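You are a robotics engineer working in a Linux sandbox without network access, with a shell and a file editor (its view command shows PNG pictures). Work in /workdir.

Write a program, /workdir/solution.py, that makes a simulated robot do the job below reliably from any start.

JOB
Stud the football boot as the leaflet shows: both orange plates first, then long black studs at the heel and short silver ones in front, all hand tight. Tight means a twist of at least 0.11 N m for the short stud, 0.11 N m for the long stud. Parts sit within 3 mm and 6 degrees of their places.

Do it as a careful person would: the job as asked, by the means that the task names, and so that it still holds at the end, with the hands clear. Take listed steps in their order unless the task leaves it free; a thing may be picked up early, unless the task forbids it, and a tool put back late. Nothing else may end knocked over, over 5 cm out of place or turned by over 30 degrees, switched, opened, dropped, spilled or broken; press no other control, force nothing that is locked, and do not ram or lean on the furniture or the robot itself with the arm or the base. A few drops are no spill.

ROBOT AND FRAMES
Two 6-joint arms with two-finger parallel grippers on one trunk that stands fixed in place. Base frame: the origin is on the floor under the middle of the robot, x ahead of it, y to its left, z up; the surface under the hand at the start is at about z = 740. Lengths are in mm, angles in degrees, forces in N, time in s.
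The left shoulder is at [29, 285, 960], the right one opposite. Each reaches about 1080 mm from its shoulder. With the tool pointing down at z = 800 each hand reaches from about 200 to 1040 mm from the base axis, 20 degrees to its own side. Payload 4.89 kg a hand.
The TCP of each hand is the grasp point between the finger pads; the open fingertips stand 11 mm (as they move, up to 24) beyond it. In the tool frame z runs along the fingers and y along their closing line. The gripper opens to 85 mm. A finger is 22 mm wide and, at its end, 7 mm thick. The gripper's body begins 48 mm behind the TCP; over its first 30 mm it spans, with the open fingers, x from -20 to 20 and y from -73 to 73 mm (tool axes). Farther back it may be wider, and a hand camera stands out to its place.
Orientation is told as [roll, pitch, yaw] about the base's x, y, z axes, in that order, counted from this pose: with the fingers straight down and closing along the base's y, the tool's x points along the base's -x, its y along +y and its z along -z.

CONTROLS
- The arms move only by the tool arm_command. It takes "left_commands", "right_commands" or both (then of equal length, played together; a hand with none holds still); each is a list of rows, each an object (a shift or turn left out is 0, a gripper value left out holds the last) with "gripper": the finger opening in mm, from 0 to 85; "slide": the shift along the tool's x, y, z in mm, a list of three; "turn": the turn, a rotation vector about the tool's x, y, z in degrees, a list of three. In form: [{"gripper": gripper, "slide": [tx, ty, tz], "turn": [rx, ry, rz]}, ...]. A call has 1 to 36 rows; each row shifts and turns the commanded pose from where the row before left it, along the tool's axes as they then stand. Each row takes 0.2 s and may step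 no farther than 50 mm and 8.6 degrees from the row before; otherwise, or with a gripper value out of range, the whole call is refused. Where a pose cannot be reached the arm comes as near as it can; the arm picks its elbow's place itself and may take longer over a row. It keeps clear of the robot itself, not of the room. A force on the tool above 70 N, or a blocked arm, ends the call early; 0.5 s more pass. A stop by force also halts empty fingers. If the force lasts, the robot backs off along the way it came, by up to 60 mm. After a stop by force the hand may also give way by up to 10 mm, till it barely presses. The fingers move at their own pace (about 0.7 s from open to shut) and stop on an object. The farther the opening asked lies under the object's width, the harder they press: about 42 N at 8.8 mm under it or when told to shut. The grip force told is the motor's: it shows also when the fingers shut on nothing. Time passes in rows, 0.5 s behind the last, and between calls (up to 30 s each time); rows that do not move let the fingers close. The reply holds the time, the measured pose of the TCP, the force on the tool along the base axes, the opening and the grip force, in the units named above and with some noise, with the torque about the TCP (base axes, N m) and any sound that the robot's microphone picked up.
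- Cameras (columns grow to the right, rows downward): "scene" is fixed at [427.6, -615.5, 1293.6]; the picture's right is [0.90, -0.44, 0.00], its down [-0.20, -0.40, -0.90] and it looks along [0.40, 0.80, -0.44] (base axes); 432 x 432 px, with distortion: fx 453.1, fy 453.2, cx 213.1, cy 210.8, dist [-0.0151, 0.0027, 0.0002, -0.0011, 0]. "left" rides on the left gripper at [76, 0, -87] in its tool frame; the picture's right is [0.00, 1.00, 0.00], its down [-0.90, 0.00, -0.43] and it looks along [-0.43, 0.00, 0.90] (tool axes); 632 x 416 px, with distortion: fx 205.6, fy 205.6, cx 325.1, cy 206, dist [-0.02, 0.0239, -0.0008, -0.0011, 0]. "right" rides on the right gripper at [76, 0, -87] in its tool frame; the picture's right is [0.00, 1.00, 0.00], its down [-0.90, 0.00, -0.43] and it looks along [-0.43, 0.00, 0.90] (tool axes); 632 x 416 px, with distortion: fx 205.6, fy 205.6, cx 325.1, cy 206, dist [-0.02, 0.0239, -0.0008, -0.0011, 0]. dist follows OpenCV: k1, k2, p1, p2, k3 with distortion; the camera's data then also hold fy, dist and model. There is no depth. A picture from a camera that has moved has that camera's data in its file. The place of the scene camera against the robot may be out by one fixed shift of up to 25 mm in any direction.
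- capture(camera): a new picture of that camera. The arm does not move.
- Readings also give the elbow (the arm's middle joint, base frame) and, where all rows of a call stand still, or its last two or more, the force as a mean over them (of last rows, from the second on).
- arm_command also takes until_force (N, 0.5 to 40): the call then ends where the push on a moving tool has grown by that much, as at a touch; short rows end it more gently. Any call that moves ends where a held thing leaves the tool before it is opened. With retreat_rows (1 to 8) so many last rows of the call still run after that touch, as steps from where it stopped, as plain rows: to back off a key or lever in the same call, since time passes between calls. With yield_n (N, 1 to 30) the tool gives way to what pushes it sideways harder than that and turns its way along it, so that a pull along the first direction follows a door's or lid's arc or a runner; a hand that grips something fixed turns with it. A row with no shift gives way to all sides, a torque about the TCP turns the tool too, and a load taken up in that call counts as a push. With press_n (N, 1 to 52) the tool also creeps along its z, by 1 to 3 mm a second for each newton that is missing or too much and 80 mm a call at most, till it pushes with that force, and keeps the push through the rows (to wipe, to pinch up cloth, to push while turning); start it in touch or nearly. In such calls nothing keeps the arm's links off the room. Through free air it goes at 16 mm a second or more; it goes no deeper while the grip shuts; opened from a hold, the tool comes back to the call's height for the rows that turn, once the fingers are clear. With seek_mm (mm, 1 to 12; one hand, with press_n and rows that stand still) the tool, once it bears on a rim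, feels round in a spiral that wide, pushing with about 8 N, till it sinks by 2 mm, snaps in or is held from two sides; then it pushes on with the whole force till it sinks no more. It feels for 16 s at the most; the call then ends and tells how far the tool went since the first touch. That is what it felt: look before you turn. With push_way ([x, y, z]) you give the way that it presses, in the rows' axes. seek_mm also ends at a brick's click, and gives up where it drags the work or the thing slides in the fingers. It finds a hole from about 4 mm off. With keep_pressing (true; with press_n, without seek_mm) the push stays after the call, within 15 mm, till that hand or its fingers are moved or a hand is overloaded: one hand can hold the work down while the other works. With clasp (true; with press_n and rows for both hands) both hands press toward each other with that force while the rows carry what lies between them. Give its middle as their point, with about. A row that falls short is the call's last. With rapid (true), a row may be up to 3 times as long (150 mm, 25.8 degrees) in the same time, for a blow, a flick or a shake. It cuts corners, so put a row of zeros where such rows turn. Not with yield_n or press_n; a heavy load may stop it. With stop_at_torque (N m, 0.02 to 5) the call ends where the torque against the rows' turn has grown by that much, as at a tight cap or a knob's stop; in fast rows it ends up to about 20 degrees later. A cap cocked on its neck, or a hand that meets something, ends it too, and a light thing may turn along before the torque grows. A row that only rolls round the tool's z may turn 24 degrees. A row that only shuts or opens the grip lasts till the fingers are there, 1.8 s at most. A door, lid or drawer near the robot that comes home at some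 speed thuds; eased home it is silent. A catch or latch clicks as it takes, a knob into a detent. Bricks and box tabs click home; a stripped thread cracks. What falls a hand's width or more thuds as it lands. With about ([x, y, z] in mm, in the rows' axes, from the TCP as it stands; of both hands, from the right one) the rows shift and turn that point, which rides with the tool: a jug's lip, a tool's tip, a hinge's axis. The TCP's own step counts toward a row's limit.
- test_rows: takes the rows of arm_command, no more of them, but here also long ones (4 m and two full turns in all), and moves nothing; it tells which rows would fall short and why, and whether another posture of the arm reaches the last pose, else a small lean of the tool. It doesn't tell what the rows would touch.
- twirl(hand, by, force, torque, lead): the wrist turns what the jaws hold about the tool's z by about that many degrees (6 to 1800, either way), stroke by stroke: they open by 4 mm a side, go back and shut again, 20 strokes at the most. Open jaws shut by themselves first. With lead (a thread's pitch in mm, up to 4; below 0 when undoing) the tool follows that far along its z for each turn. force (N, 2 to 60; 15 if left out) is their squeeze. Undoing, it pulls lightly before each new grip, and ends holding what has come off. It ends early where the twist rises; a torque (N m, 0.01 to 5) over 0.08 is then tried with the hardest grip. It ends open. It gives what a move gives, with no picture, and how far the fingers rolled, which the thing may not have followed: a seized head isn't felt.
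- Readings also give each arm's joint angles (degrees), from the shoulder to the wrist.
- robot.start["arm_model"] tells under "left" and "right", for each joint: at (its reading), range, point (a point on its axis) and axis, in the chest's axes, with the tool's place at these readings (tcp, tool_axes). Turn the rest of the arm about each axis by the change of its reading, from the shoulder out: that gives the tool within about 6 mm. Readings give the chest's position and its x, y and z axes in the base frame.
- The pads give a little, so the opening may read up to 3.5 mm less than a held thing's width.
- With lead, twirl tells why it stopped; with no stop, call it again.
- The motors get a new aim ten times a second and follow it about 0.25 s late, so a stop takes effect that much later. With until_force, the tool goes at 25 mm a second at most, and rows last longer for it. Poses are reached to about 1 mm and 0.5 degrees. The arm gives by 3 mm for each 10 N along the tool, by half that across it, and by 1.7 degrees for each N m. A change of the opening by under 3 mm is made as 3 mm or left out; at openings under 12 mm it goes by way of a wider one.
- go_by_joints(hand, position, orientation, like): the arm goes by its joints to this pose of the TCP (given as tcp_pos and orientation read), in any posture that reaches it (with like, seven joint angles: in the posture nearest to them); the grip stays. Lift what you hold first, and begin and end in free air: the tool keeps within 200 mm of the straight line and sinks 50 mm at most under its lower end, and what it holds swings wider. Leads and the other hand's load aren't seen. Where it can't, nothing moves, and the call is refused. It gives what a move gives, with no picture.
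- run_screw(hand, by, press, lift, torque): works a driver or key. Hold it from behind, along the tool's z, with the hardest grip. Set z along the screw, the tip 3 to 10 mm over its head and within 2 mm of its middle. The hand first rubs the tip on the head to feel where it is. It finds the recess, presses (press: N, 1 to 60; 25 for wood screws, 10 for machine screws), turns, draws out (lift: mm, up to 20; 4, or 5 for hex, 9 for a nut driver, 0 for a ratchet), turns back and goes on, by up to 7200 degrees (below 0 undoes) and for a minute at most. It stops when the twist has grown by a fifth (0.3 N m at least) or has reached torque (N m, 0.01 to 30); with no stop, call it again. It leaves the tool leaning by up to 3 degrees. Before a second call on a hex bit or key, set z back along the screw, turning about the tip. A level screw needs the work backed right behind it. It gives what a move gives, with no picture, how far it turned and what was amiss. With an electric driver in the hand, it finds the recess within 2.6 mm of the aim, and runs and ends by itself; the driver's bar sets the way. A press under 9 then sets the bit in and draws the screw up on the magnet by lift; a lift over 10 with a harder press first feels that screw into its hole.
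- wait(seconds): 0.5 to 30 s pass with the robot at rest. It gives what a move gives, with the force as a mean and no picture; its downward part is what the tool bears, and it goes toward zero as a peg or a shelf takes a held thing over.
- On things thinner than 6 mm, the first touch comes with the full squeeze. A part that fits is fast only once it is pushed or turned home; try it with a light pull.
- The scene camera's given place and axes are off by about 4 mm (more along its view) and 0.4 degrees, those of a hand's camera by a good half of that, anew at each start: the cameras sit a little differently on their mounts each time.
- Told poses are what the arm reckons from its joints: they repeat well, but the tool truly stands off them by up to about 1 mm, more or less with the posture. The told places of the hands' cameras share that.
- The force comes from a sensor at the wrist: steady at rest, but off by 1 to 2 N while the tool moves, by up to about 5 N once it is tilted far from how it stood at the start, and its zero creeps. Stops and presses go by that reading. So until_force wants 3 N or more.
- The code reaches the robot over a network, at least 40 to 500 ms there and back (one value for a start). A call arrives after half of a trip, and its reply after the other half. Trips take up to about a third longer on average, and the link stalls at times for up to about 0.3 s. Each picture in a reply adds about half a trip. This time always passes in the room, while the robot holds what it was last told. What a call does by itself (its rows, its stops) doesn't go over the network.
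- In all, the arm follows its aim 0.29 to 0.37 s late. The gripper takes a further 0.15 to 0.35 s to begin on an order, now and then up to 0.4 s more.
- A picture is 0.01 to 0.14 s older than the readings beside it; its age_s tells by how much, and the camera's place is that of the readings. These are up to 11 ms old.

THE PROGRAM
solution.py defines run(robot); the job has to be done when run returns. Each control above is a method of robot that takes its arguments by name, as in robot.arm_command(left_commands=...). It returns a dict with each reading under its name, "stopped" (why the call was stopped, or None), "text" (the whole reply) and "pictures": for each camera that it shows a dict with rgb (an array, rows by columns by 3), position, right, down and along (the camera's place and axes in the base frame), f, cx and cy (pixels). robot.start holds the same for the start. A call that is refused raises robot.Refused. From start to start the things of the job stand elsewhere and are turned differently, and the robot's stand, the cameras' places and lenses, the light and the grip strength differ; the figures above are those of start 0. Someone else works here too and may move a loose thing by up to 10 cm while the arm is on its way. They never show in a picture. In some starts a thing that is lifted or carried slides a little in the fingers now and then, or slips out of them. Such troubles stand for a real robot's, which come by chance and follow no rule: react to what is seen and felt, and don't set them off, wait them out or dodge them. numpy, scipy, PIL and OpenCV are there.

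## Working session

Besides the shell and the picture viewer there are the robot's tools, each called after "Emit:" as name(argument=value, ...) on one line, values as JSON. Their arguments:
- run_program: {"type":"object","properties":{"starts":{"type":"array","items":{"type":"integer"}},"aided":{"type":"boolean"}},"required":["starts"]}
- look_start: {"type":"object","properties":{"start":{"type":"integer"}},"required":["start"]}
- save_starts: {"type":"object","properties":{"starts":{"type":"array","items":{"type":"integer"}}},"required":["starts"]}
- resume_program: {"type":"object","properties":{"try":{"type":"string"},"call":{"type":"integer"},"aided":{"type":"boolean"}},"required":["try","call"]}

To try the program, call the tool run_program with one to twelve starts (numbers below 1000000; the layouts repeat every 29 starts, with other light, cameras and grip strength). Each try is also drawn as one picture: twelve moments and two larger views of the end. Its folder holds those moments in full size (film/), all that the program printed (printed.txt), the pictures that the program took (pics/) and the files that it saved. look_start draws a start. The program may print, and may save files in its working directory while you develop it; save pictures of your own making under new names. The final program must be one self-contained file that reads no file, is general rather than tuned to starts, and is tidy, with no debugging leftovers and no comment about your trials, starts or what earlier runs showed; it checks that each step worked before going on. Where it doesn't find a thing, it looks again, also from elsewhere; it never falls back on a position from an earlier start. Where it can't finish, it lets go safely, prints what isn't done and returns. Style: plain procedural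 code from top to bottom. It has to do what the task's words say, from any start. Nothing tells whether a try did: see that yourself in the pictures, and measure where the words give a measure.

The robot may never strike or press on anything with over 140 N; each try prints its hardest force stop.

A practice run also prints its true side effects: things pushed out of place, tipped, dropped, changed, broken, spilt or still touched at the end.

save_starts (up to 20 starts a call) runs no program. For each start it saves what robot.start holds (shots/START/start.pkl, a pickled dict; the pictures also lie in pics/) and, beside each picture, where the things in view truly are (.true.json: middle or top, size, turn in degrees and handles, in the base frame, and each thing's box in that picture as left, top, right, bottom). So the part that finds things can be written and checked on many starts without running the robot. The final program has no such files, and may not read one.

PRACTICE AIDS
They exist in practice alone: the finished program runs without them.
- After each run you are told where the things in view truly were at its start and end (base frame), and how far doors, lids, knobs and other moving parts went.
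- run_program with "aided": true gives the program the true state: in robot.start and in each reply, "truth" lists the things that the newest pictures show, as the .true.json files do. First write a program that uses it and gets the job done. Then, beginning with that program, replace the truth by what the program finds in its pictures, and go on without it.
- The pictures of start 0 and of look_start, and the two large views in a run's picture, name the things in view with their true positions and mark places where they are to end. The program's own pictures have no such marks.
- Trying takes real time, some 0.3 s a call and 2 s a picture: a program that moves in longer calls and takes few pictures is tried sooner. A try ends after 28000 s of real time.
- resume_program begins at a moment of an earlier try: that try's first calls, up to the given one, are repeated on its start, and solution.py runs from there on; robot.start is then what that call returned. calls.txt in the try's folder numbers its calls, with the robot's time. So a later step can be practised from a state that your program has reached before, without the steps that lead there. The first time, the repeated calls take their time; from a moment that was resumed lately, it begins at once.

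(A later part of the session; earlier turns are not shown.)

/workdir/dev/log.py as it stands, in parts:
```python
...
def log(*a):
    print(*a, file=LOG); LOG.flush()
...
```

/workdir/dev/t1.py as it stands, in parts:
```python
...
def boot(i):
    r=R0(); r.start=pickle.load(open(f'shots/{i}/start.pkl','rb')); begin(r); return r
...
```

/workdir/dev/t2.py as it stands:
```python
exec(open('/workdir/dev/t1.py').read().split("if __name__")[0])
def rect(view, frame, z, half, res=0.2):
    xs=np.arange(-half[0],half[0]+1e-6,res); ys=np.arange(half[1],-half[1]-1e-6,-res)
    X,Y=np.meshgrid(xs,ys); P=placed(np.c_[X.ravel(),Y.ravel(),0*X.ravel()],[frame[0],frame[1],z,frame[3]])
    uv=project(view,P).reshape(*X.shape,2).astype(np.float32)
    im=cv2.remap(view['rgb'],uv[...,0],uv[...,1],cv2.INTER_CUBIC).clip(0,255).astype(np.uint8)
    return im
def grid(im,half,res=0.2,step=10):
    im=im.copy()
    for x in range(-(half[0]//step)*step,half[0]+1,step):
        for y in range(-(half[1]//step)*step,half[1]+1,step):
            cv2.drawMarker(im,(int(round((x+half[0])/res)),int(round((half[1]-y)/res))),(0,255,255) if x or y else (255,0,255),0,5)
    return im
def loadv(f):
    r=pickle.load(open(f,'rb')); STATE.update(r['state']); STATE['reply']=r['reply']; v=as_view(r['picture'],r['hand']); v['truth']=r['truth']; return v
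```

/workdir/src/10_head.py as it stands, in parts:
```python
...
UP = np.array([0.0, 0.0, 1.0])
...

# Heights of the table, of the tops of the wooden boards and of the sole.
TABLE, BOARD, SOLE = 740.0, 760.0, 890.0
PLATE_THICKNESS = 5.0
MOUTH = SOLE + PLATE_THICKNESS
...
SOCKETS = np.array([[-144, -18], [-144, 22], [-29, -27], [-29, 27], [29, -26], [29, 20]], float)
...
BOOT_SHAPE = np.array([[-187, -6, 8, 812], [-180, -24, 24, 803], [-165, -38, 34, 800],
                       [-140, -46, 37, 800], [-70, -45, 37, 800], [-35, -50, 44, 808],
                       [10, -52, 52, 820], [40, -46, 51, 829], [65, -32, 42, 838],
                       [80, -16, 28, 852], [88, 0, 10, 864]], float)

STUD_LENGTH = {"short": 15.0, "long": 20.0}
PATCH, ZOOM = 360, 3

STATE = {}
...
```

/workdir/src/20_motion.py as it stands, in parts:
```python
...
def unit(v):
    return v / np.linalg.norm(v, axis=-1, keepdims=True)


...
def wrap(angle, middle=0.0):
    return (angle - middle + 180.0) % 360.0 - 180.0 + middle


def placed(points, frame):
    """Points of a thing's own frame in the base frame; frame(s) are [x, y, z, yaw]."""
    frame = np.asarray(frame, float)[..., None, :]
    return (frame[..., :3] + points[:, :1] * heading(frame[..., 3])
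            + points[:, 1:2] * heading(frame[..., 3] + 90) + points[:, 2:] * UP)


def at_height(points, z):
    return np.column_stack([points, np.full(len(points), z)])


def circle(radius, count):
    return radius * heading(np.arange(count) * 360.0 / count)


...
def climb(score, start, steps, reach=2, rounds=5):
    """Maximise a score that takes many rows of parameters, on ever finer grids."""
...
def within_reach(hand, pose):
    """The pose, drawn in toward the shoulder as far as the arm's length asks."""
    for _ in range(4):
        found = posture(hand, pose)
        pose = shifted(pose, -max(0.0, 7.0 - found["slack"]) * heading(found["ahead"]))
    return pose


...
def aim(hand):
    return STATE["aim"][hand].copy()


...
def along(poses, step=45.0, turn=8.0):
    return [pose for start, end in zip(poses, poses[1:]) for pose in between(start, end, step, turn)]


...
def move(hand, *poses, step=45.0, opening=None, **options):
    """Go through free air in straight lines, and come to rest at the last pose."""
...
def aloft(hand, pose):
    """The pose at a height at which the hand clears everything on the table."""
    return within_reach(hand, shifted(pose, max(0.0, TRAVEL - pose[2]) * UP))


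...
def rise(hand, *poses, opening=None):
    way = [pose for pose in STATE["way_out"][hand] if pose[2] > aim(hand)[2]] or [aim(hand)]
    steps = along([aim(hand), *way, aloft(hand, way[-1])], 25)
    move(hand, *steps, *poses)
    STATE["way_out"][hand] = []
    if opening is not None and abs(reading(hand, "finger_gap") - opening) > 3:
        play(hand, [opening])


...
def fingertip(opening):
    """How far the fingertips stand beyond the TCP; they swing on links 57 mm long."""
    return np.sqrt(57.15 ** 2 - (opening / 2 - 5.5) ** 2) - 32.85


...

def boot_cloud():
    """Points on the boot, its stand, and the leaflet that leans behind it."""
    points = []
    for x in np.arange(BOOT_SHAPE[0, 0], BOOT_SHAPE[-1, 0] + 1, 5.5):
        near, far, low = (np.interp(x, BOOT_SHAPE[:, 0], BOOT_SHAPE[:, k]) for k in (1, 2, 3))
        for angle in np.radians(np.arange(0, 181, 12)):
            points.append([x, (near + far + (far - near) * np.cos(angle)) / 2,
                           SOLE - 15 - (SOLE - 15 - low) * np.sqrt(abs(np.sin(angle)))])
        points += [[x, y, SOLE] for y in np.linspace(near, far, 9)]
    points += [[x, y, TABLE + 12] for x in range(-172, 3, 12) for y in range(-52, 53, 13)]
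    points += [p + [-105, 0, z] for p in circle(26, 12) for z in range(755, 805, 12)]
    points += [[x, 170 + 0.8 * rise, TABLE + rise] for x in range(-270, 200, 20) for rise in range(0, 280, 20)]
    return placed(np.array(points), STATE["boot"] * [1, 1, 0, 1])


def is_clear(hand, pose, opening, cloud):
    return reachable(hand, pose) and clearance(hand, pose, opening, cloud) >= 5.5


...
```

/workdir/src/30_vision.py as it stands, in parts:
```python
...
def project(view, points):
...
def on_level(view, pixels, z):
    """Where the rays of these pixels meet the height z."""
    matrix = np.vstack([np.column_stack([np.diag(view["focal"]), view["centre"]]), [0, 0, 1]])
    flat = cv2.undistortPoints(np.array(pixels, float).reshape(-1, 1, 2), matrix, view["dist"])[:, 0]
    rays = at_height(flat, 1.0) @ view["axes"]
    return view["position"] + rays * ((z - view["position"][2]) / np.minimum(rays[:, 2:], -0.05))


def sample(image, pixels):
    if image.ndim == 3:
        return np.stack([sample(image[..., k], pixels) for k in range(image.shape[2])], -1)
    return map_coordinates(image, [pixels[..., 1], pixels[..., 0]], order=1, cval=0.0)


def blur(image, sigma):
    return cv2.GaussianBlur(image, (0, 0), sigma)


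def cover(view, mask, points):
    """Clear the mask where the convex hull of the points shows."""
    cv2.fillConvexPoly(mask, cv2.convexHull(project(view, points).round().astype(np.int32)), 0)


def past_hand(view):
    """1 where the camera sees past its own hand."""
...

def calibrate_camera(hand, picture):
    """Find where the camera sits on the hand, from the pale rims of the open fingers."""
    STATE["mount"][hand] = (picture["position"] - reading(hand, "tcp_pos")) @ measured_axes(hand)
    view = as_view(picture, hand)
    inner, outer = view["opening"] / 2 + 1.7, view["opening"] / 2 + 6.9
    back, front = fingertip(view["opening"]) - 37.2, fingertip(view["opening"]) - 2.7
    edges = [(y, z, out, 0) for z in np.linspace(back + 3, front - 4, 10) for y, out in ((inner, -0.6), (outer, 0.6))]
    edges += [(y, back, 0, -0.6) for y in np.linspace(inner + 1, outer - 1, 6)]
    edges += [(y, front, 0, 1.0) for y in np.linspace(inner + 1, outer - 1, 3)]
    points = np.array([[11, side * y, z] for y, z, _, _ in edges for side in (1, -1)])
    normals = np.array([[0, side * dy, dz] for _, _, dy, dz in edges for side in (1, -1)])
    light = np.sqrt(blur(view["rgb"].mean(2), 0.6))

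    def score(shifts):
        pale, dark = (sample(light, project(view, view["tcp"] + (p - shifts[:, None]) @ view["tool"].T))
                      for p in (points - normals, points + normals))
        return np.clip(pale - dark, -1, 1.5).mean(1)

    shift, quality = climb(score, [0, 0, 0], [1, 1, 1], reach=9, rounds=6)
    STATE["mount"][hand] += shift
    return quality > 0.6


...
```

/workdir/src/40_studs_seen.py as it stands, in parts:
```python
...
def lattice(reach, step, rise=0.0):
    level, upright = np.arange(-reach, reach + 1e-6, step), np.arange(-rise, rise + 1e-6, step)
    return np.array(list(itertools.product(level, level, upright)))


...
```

```bash
cd /workdir; python3 - <<'EOF'
s=open('src/10_head.py').read()
s=s.replace('''STUD_LENGTH = {"short": 15.0, "long": 20.0}
PATCH, ZOOM = 360, 3
''','''# The plates: outline and holes, place on the boot, and how they are held. "turns" are the
# hand's yaws against the plate's, "ledge" is the height that the fingertips stay above.
PLATES = {
    "forefoot": {"outline": np.array([[-45, -33.3], [-36.3, -42], [32.5, -40.3], [45, -28],
                                      [45, 23], [35, 33.3], [-36.3, 41.3], [-45, 32.5]]),
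                 "holes": SOCKETS[2:], "place": [0, 0], "alike": [0],
                 "turns": [0, 180], "width": 10.0, "opening": 32.0, "ledge": 5.8},
    "heel": {"outline": np.array([[-22, -18.5], [-12, -33], [12, -33], [22, -18.5],
                                  [22, 18.5], [12, 33], [-12, 33], [-22, 18.5]]),
             "holes": np.array([[0, -20], [0, 20]], float), "place": [-144, 2], "alike": [0, 180],
             "turns": [90, 270], "width": 44.0, "opening": 62.0, "ledge": 0.0}}

# The studs: which go where, their length above the flange's underside, and the ways they
# can rest, as tilts: standing, leaning on the flange, lying, and head down.
STUD_ORDER = [(2, "short"), (3, "short"), (4, "short"), (5, "short"), (0, "long"), (1, "long")]
STUD_LENGTH = {"short": 15.0, "long": 20.0}
STUD_WIDTH, THREAD_LENGTH = 18.0, 4.0
STANDING, LEANING, LYING, HEAD_DOWN = 0.0, 29.0, 98.0, 180.0
TIGHT = 0.14

# Size and enlargement of the patch of a picture in which a stud is measured.
PATCH, ZOOM = 360, 3
''')
open('src/10_head.py','w').write(s)

s=open('src/20_motion.py').read()
s=s.replace('''    steps = along([aim(hand), *way, aloft(hand, way[-1])], 25)
    move(hand, *steps, *poses)
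''','''    way = [aim(hand), *way, aloft(hand, way[-1])]
    move(hand, *along(way, 25), *[within_reach(hand, pose) for pose in along([way[-1], *poses], 40, 7.9)])
''')
a=s.index('def boot_cloud'); b=s.index('def is_clear')
s=s[:a]+'''def on_boot(points):
    return placed(np.array(points, float), STATE["boot"])


def boot_points():
    """Points on the boot's surface, in its own frame."""
    points = []
    for x in np.arange(BOOT_SHAPE[0, 0], BOOT_SHAPE[-1, 0] + 1, 5.5):
        near, far, low = (np.interp(x, BOOT_SHAPE[:, 0], BOOT_SHAPE[:, k]) for k in (1, 2, 3))
        for angle in np.radians(np.arange(0, 181, 12)):
            points.append([x, (near + far + (far - near) * np.cos(angle)) / 2,
                           SOLE - 15 - (SOLE - 15 - low) * np.sqrt(abs(np.sin(angle)))])
        points += [[x, y, SOLE] for y in np.linspace(near, far, 9)]
    return points


def stud_cloud(place, length=20.0):
    return place + np.vstack([circle(9.5, 12) + UP, circle(8.7, 12) + 9 * UP, circle(6.5, 8) + length * UP])


def fixed_cloud():
    """Points on the boot with what has been fitted to it, on its stand, and on the leaflet behind it."""
    points = boot_points()
    points += [[x, y, STAND] for x in range(-172, 3, 12) for y in range(-52, 53, 13)]
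    points += [p + [-105, 0, z] for p in circle(26, 12) for z in range(755, 805, 12)]
    points += [[x, 170 + 0.8 * rise, TABLE + rise] for x in range(-270, 200, 20) for rise in range(0, 280, 20)]
    if "forefoot" in STATE["done"]:
        points += [[x, y, MOUTH + z] for x in np.linspace(-13, 13, 7) for y in (-5, 5) for z in (3, 7, 11)]
    for number, kind in STUD_ORDER:
        if number in STATE["done"]:
            points += list(stud_cloud(np.append(SOCKETS[number], MOUTH), STUD_LENGTH[kind]))
    return on_boot(points)


'''+s[b:]
s+='''def grip_offset(width, margin, *placings):
    """Where a point of a part should lie in the tool frame for the pads to reach as far over it as
    they can. Each placing is the hand's lean and the point's height above what the part rests on."""
    across = np.arange(-5, 5.1, 0.5)
    beyond = np.full(len(across), -5.0)
    for lean, height in placings:
        sine, cosine = np.sin(np.radians(lean)), np.cos(np.radians(lean))
        beyond = np.maximum(beyond, (margin - height + 11 * abs(sine) - across * sine) / cosine)
    best = (beyond + 0.2 * np.abs(across)).argmin()
    return np.array([across[best], 0, fingertip(width) + beyond[best]])


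'''
open('src/20_motion.py','w').write(s)
s=open('src/10_head.py').read()
s=s.replace('''# Heights of the table, of the tops of the wooden boards and of the sole.
TABLE, BOARD, SOLE = 740.0, 760.0, 890.0''','''# Heights of the table, of the stand's foot, of the tops of the wooden boards and of the sole.
TABLE, STAND, BOARD, SOLE = 740.0, 752.0, 760.0, 890.0''')
open('src/10_head.py','w').write(s)

s=open('src/30_vision.py').read()
s=s.replace('''def calibrate_camera(''','''def past_boot(view):
    """1 where the camera sees past its own hand and the boot."""
    mask = past_hand(view)
    cover(view, mask, on_boot(boot_points()))
    return cv2.erode(mask, np.ones((5, 5), np.uint8))


def from_above(view, image, z, step):
    """The image laid out on the boot's surroundings at this height, and the points of its cells."""
    across, along_boot = np.meshgrid(np.arange(-300, 166, step), np.arange(-560, 500, step))
    points = on_boot(np.column_stack([along_boot.ravel(), across.ravel(), np.full(across.size, z)]))
    points = points.reshape(*across.shape, 3)
    pixels = project(view, points).astype(np.float32)
    return cv2.remap(image, pixels[..., 0], pixels[..., 1], cv2.INTER_LINEAR), points


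def tints(view):
    """How much redder than green, and greener than blue, each pixel is."""
    logs = np.log(blur(view["rgb"], 0.6) + 4)
    return logs[..., 0] - logs[..., 1], logs[..., 1] - logs[..., 2]


def calibrate_camera(''')
open('src/30_vision.py','w').write(s)

s=open('src/40_studs_seen.py').read()
s+='''def stud_kind(views, middle):
    """Silver studs are short and black ones long."""
    around = middle + lattice(4.5, 1.5, 0.0)
    pale = [np.percentile(sample(view["rgb"][..., 2], project(view, around)), 65) for view in views]
    return "short" if np.mean(pale) > 72 else "long"


def stud_spots(view, level):
    """Small pale or dark things that stand on this level: their kind, middle and contrast, clearest first."""
    step, on_sole = 1.5, level > BOARD
    visible = past_hand(view) if on_sole else past_boot(view)
    layers, points = from_above(view, np.dstack([blur(view["rgb"], 0.5), visible]), level + 8, step)
    logs = np.log(layers[..., :3] + 6)
    wide, narrow = (cv2.getStructuringElement(cv2.MORPH_ELLIPSE, (size, size)) for size in (23, 5))
    wood = blur((logs[..., 0] - logs[..., 2] > 0.4).astype(np.float32), 14) > 0.45
    contrasts = {"short": cv2.morphologyEx(logs[..., 2], cv2.MORPH_TOPHAT, wide),
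                 "long": cv2.morphologyEx(logs.max(2), cv2.MORPH_BLACKHAT, wide)}
    allowed = cv2.erode(layers[..., 3], narrow, iterations=2) > 0.5
    spots = []
    for kind, contrast in contrasts.items():
        contrast = blur(cv2.morphologyEx(contrast, cv2.MORPH_OPEN, narrow), 2.5)
        peaks = (contrast == cv2.dilate(contrast, wide)) & (contrast > 0.25) & allowed
        for row, column in np.argwhere(peaks):
            height = level + 8 if on_sole or wood[row, column] else TABLE + 10
            middle = on_level(view, project(view, points[row, column]), height)[0]
            spots.append((kind, middle, contrast[row, column]))
    return sorted(spots, key=lambda spot: -spot[2])


def is_wood(views, points):
    """Whether the points look like wood or a plate in all of the views that show them."""
    seen, warm = np.zeros(len(points), bool), np.ones(len(points), bool)
    for view in views:
        pixels = project(view, points)
        shown = sample(past_boot(view), pixels) > 0.5
        seen, warm = seen | shown, warm & (~shown | (sample(sum(tints(view)), pixels) > 0.42))
    return seen & warm


'''
open('src/40_studs_seen.py','w').write(s)
open('src/35_plates_seen.py','w').write('''# ---------------------------------------------------------------- finding plates
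# A plate's frame is [x, y, z, yaw], with z at its underside.

def orange(view):
    return np.clip((tints(view)[0] - 0.34) / 0.22, 0, 1)


def plate_edges(name):
    """Points along a plate's outline and holes, and normals that point away from its material."""
    outline, ring = at_height(PLATES[name]["outline"], 0), circle(1.0, 16)
    points = [np.append(hole, 0) + 6.1 * ring for hole in PLATES[name]["holes"]]
    normals = [-ring] * len(points)
    for start, end in zip(outline, np.roll(outline, -1, 0)):
        count = int(np.linalg.norm(end - start) / 3)
        points.append(np.linspace(start, end, count + 2)[1:-1])
        normals.append(np.tile(np.cross(unit(end - start), UP), (count, 1)))
    return np.vstack(points), np.vstack(normals)


def fit_plate(views, name, frame, steps):
    """Refine a plate's frame on its edges; also gives the share of them that is confirmed."""
    points, normals = plate_edges(name)
    images = [(orange(view), past_hand(view)) for view in views]

    def score(frames, depth):
        edges, outward = placed(points, frames), placed(normals, frames * [0, 0, 0, 1])
        total, count = 0, 10
        for view, (image, visible) in zip(views, images):
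            hidden_wall = ((view["position"] - edges) * outward).sum(-1, keepdims=True) < 0
            seen = edges + hidden_wall * PLATE_THICKNESS * UP
            weight = sample(visible, project(view, placed(points, frame) + PLATE_THICKNESS * UP))
            for away in (depth / 2, depth):
                total = total + (sample(image, project(view, seen - away * outward))
                                 - sample(image, project(view, seen + away * outward))) @ weight / 2
            count += weight.sum()
        return total / count

    frame = climb(lambda frames: score(frames, 3.0), frame, steps, reach=3, rounds=2)[0]
    return climb(lambda frames: score(frames, 1.2), frame, np.array(steps) / 4, rounds=4)


def spot_plate(view, name):
    """The frame in which the plate's shape best fits the orange in a view, or None."""
    step, best, frame = 2.0, 0.62, None
    for level in (BOARD, TABLE, SOLE):
        visible = past_hand(view) if level == SOLE else past_boot(view)
        image, points = from_above(view, orange(view) * visible, level + PLATE_THICKNESS, step)
        for yaw in range(0, 360 // len(PLATES[name]["alike"]), 10):
            outline = placed(at_height(PLATES[name]["outline"], 0), [0, 0, 0, yaw])[:, 1::-1] / step + 34
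            inside = cv2.fillConvexPoly(np.zeros((69, 69), np.float32), outline.round().astype(np.int32), 1)
            outside = cv2.dilate(inside, np.ones((3, 3), np.uint8), iterations=4) - inside
            inside -= cv2.erode(inside, np.ones((3, 3), np.uint8), iterations=4)
            match = cv2.filter2D(image, -1, inside / inside.sum() - outside / outside.sum())
            if match.max() > best:
                best, place = match.max(), points[np.unravel_index(match.argmax(), match.shape)]
                frame = np.append(place[:2], [level, STATE["boot"][3] + yaw])
    return frame


''')
EOF
cat > dev/t6.py <<'EOF'
exec(open('/workdir/dev/t3.py').read())
for r in sorted(glob.glob('runs/013_*')):
    for n in (3,5,7,10,14):
        v=loadv(r+'/v_%03d.pkl'%n); STATE['boot']=loadv(r+'/v_014.pkl') and STATE['boot']; STATE['done']=[]
        T=v['truth']; out=[]
        if n in (3,7):
            for name in PLATES:
                t0=time.time(); f=spot_plate(v,name); t=[t for t in T if t['name']==name+' plate']
                if f is not None and t:
                    g,q=fit_plate([v],name,f,[2,2,3,3]); t=t[0]
                    print(r[-7:],n,name,'rough',f[:2]-t['centre'][:2],f[2],round(wrap(f[3]-t['yaw'])),'fit',g[:2]-t['centre'][:2],round(g[2],1),round(wrap(g[3]-t['yaw']),1),'q%.2f %.1fs'%(q,time.time()-t0))
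                else: print(r[-7:],n,name,f,len(t))
        if n in (10,14):
            S=[t for t in T if t['name'] in('short stud','long stud')]; t0=time.time()
            for k,m,c in stud_spots(v,BOARD):
                d=[np.linalg.norm(m[:2]-t['centre'][:2]) for t in S]; j=np.argmin(d)
                loc=placed(np.array([m-STATE['boot']*[1,1,0,1]@np.eye(4)[:,:3]]),[0,0,0,-STATE['boot'][3]])[0]
                out.append('%s%.2f:%s'%(k[0],c,'%.0f%s'%(d[j],S[j]['name'][0]) if d[j]<15 else 'X(%.0f,%.0f)'%tuple(loc[:2])))
            print(r[-7:],n,len(S),' '.join(out),'%.1fs'%(time.time()-t0))
EOF
python3 dev/t6.py
```

```text
start31 3 forefoot rough [6.93 5.25] 740.0 -3 fit [2.99 0.06] 752.9 0.6 q0.21 1.1s
start31 3 heel rough [10.97  6.16] 740.0 7 fit [ 2.72 -0.41] 752.9 -0.5 q0.19 0.5s
start31 7 forefoot rough [ 2.92 -2.75] 740.0 -3 fit [ 1.74 -1.87] 753.2 0.4 q0.23 0.9s
start31 7 heel rough [ 6.96 -1.84] 740.0 -3 fit [ 1.27 -2.15] 754.8 5.1 q0.25 0.5s
start31 10 6 l1.14:5l l1.14:4l s0.74:X(155,186) s0.71:X(63,186) s0.71:X(81,186) s0.61:X(-235,-80) s0.58:3s s0.56:1s s0.54:X(-120,-17) s0.52:2s s0.50:X(-341,-129) s0.47:X(-230,-38) s0.46:X(-203,-107) s0.44:1s l0.44:X(-284,15) s0.43:X(-298,6) s0.41:X(-310,-138) s0.38:X(-262,-134) s0.38:X(200,-127) l0.37:X(-244,-89) l0.37:X(-3,-44) s0.37:X(-298,-35) l0.35:X(-260,-47) l0.35:X(-230,-33) l0.32:X(-206,-93) l0.31:X(-223,-96) l0.30:X(-296,-111) l0.28:X(-227,-68) l0.28:X(207,-140) l0.28:X(-311,-2) l0.27:X(235,-121) s0.27:X(-157,-33) l0.25:X(107,-60) 0.1s
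start31 14 6 s1.89:X(-255,-94) l1.05:2l l0.94:1l s0.68:2s s0.68:2s s0.63:1s s0.61:X(99,182) s0.57:X(-209,-78) s0.57:X(-305,-18) s0.56:X(-229,-31) s0.56:1s l0.55:X(-230,-55) s0.55:X(-250,-45) l0.52:X(-244,-85) l0.49:X(-262,-45) s0.45:X(205,-121) s0.35:X(-159,-35) l0.33:X(-221,-52) l0.33:X(-207,-89) s0.30:X(-444,182) s0.30:X(113,-91) s0.27:X(239,-54) s0.26:X(218,-64) l0.26:X(266,-53) l0.25:X(210,-135) 0.1s
start32 3 forefoot rough [ 0.47 -0.35] 760.0 4 fit [-2.28 -0.97] 767.5 0.2 q0.22 0.9s
start32 3 heel rough [-3.44 -2.52] 760.0 -6 fit [-9.63 -3.9 ] 774.8 0.1 q0.20 0.5s
start32 7 forefoot rough [ 0.47 -0.35] 760.0 4 fit [1.6  0.46] 764.1 0.9 q0.30 1.1s
start32 7 heel rough [-1.44 -0.53] 760.0 4 fit [-3.81  0.04] 774.8 1.4 q0.25 0.5s
start32 10 6 l1.20:3l l0.88:1l s0.78:X(121,185) s0.73:3s s0.68:X(-283,-81) s0.64:X(-157,-34) s0.56:3s s0.51:X(142,-153) s0.51:2s l0.50:X(-221,-169) s0.50:4s l0.49:X(-241,-129) l0.46:X(-272,-196) s0.46:X(-217,-115) s0.45:X(-251,-51) s0.43:X(-220,-153) s0.42:10l l0.42:X(-293,-87) l0.41:X(-274,-63) s0.36:X(-185,-184) s0.36:X(-236,-181) l0.35:X(49,-93) l0.34:X(-311,-51) l0.34:X(63,-64) s0.33:X(-19,-34) l0.32:X(-296,-148) s0.32:X(207,-110) s0.30:X(-320,-115) l0.29:X(79,-36) s0.29:X(-283,-120) s0.27:X(80,-72) s0.27:X(181,-168) 0.1s
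start32 14 6 s1.61:X(-222,-150) s1.31:X(-282,-68) l0.95:0l s0.77:2s l0.77:2l s0.76:2s s0.65:1s l0.64:X(-272,-57) s0.64:X(-186,-156) s0.63:1s s0.59:X(-160,-37) l0.57:X(-212,-128) l0.53:X(-239,-128) s0.53:X(-210,-108) s0.52:X(136,-146) s0.49:X(209,-105) s0.40:X(-454,182) s0.38:X(-240,-48) l0.32:X(3,-16) s0.32:X(83,-71) l0.29:10s 0.1s
start33 3 forefoot rough [-0.6   0.02] 760.0 3 fit [-2.17 -1.23] 765.1 0.2 q0.23 0.9s
start33 3 heel rough [-1.64 -2.93] 760.0 3 fit [-6.95 -4.62] 768.3 -0.1 q0.21 0.5s
start33 7 forefoot rough [1.4  0.02] 760.0 3 fit [-0.73  0.83] 764.2 0.2 q0.27 0.9s
start33 7 heel rough [-1.64 -0.93] 760.0 3 fit [-5.52 -1.56] 768.4 0.8 q0.27 0.5s
start33 10 6 l1.37:6l l1.36:4l s0.89:X(97,184) s0.71:2s s0.61:X(-160,-34) s0.60:1s s0.53:1s s0.52:X(-210,-27) s0.51:1s s0.49:X(-326,55) l0.48:X(206,99) l0.45:X(-293,-51) l0.43:X(-276,21) l0.42:X(-336,52) l0.41:X(152,63) l0.40:X(-318,76) s0.39:X(-22,-34) s0.39:X(184,-13) s0.38:X(173,66) s0.38:X(-130,-16) s0.38:X(227,-34) s0.37:X(206,-27) l0.35:X(-248,-15) s0.34:X(-261,-72) s0.33:X(-245,-26) l0.33:X(-326,-8) s0.32:X(-318,19) s0.31:X(263,-52) s0.29:X(292,8) l0.28:X(-242,-42) s0.28:X(-251,4) l0.28:X(-20,-53) l0.27:X(-360,84) s0.27:X(143,3) s0.26:X(215,15) l0.26:12s s0.26:X(-410,68) s0.26:X(247,0) l0.26:X(-282,-11) l0.25:13s l0.25:X(-264,-59) s0.25:X(-365,24) 0.1s
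start33 14 6 l1.23:4l l1.15:4l s0.81:1s s0.75:X(-308,-29) s0.74:1s s0.71:X(34,182) s0.70:X(106,182) s0.69:1s s0.68:X(134,182) s0.61:1s s0.56:X(-300,-78) s0.54:X(-164,-37) l0.44:X(-295,-50) l0.42:X(202,98) s0.42:X(224,-30) s0.42:X(173,67) s0.42:X(188,-11) l0.37:X(159,80) l0.37:X(-233,-33) l0.36:X(-251,-47) s0.30:X(295,9) s0.26:X(285,-12) l0.25:13s 0.1s
start36 3 forefoot rough [-1.54 -1.54] 760.0 0 fit [-4.6  -2.29] 766.8 0.1 q0.24 1.0s
start36 3 heel rough [-3.15 -2.18] 760.0 0 fit [-11.03  -5.8 ] 771.5 1.6 q0.21 0.5s
start36 7 forefoot rough [-1.52  0.46] 760.0 0 fit [-2.02  0.84] 765.0 0.1 q0.29 0.9s
start36 7 heel rough [-3.14 -0.18] 760.0 0 fit [-8.7  -1.49] 771.9 2.1 q0.27 0.5s
start36 10 6 l1.10:7l l1.00:5l s0.78:X(111,184) s0.74:4s s0.67:2s s0.65:2s s0.58:X(-252,-21) s0.56:2s s0.51:X(-218,-49) s0.48:X(-161,-33) s0.40:X(152,-120) s0.39:X(-326,51) s0.39:X(248,-179) s0.39:X(-129,-14) s0.37:X(205,-185) s0.36:X(-270,-82) l0.35:X(-257,-31) l0.35:X(-279,8) l0.35:X(-306,-61) l0.31:X(-260,-61) l0.31:X(-336,47) s0.30:X(-323,12) l0.29:X(-8,-46) l0.29:X(160,-88) s0.28:X(286,-132) l0.28:X(-333,-15) l0.27:X(144,-152) l0.27:X(-222,-28) l0.27:X(-296,-28) s0.26:X(-296,-64) l0.26:X(-356,81) s0.26:X(223,-141) l0.25:X(-285,-76) s0.25:X(161,-149) 0.1s
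start36 14 6 l1.03:2l s0.99:X(-284,-37) l0.93:3l s0.73:4s s0.65:3s s0.65:3s s0.59:3s s0.55:X(74,182) s0.54:X(123,182) s0.53:X(-212,-45) s0.52:X(163,-114) l0.49:X(-256,-31) s0.45:X(-263,-75) s0.44:X(-162,-35) s0.36:X(206,-181) l0.34:X(-257,-58) s0.34:X(253,-177) s0.34:X(262,-90) s0.33:X(288,-130) l0.31:X(-289,-18) s0.31:X(289,-108) l0.30:X(242,-78) l0.29:12s l0.29:X(161,-90) l0.29:10s l0.29:X(270,-75) l0.25:X(194,-84) 0.1s
start40 3 forefoot rough [ 6.69 -2.29] 740.0 4 fit [ 2.81 -2.41] 754.8 0.5 q0.22 0.9s
start40 3 heel rough [-1.34 -0.09] 760.0 4 fit [ 1.29 -1.66] 756.8 2.4 q0.20 0.5s
start40 7 forefoot rough [ 0.69 -4.3 ] 740.0 4 fit [ 1.82 -2.11] 754.8 0.1 q0.29 0.9s
start40 7 heel rough [ 0.66 -0.09] 760.0 4 fit [-0.03 -0.9 ] 762.6 3.6 q0.25 0.5s
start40 10 6 l1.26:3l s0.61:1s s0.60:X(-228,-164) l0.56:X(-233,-177) s0.53:3s l0.51:7l s0.48:X(-221,-54) s0.47:3s s0.44:X(-124,-19) l0.43:X(-239,-132) l0.43:X(-246,-53) s0.42:2s s0.41:X(-158,-36) s0.40:X(-206,-185) s0.38:X(-263,-60) l0.38:X(-273,-74) s0.35:X(164,-99) s0.35:X(133,-99) s0.35:X(182,-97) l0.32:X(-202,-149) l0.32:X(-199,-185) l0.32:X(-206,-121) s0.32:X(-273,-102) l0.31:X(-210,-85) l0.31:X(-213,-55) l0.30:X(-291,-185) l0.29:X(-9,-45) s0.28:X(-267,-209) l0.25:X(-278,-35) 0.1s
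start40 14 6 s1.05:X(-224,-131) l0.97:2l l0.71:5l s0.62:1s l0.60:X(-241,-54) s0.60:1s s0.60:X(-213,-176) s0.59:2s s0.57:2s l0.55:X(-207,-143) s0.53:X(-200,-120) l0.50:X(-220,-119) s0.50:X(-209,-50) s0.39:X(222,-23) s0.35:X(-161,-37) s0.35:X(136,-98) s0.33:X(178,-98) l0.33:X(-194,-189) l0.32:X(-205,-80) l0.31:X(-209,-43) l0.31:X(-199,-127) l0.30:X(-196,-151) l0.27:11s s0.27:X(96,-57) l0.26:11s l0.25:X(245,-54) 0.1s
start46 3 forefoot rough [-0.52 -2.63] 760.0 -5 fit [-1.39 -3.07] 764.1 -0.1 q0.24 0.9s
start46 3 heel rough [-3.59 -1.78] 760.0 -175 fit [-8.27 -4.16] 772.9 178.1 q0.19 0.5s
start46 7 forefoot rough [-0.51 -0.63] 760.0 -5 fit [0.74 0.74] 763.1 -1.3 q0.28 0.9s
start46 7 heel rough [-1.58  0.21] 760.0 175 fit [-2.77  2.34] 769.9 179.3 q0.26 0.5s
start46 10 6 s1.33:X(-365,-188) l1.22:4l l1.14:3l s0.68:X(115,186) s0.67:X(90,186) s0.59:X(-162,-34) s0.52:1s s0.52:0s s0.52:2s s0.49:X(-269,-191) s0.47:1s l0.46:X(-257,-161) l0.44:X(-218,-84) l0.44:X(-276,-203) s0.44:X(-267,-116) s0.43:X(-248,-167) s0.41:X(139,-128) s0.37:X(-180,-72) s0.37:X(-269,-147) s0.36:X(-22,-33) s0.36:X(-327,-224) s0.36:X(103,-110) l0.36:X(-236,-159) l0.34:X(-330,-179) s0.33:X(-192,-102) s0.33:X(-228,-65) l0.32:X(-239,-57) l0.31:X(-306,-131) s0.31:X(-248,-221) l0.29:X(-6,-41) l0.28:X(-257,-93) l0.28:X(-285,-120) s0.25:X(178,-141) 0.1s
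start46 14 6 l0.98:0l l0.91:1l s0.69:1s s0.64:X(-226,-65) s0.60:0s s0.59:2s s0.57:X(93,182) s0.56:X(120,182) s0.54:1s s0.52:X(-164,-35) s0.50:X(-302,-62) s0.49:X(-251,-105) l0.48:X(-212,-62) s0.45:X(144,-126) l0.43:X(-239,-56) l0.42:X(-257,-92) s0.36:X(-175,-68) s0.35:X(-188,-96) s0.35:X(94,-21) s0.35:X(-237,-156) s0.34:X(96,-101) s0.29:X(207,-86) l0.28:11s s0.28:X(193,-107) l0.26:X(-183,-53) l0.26:8s l0.25:X(-21,-53) 0.1s
```

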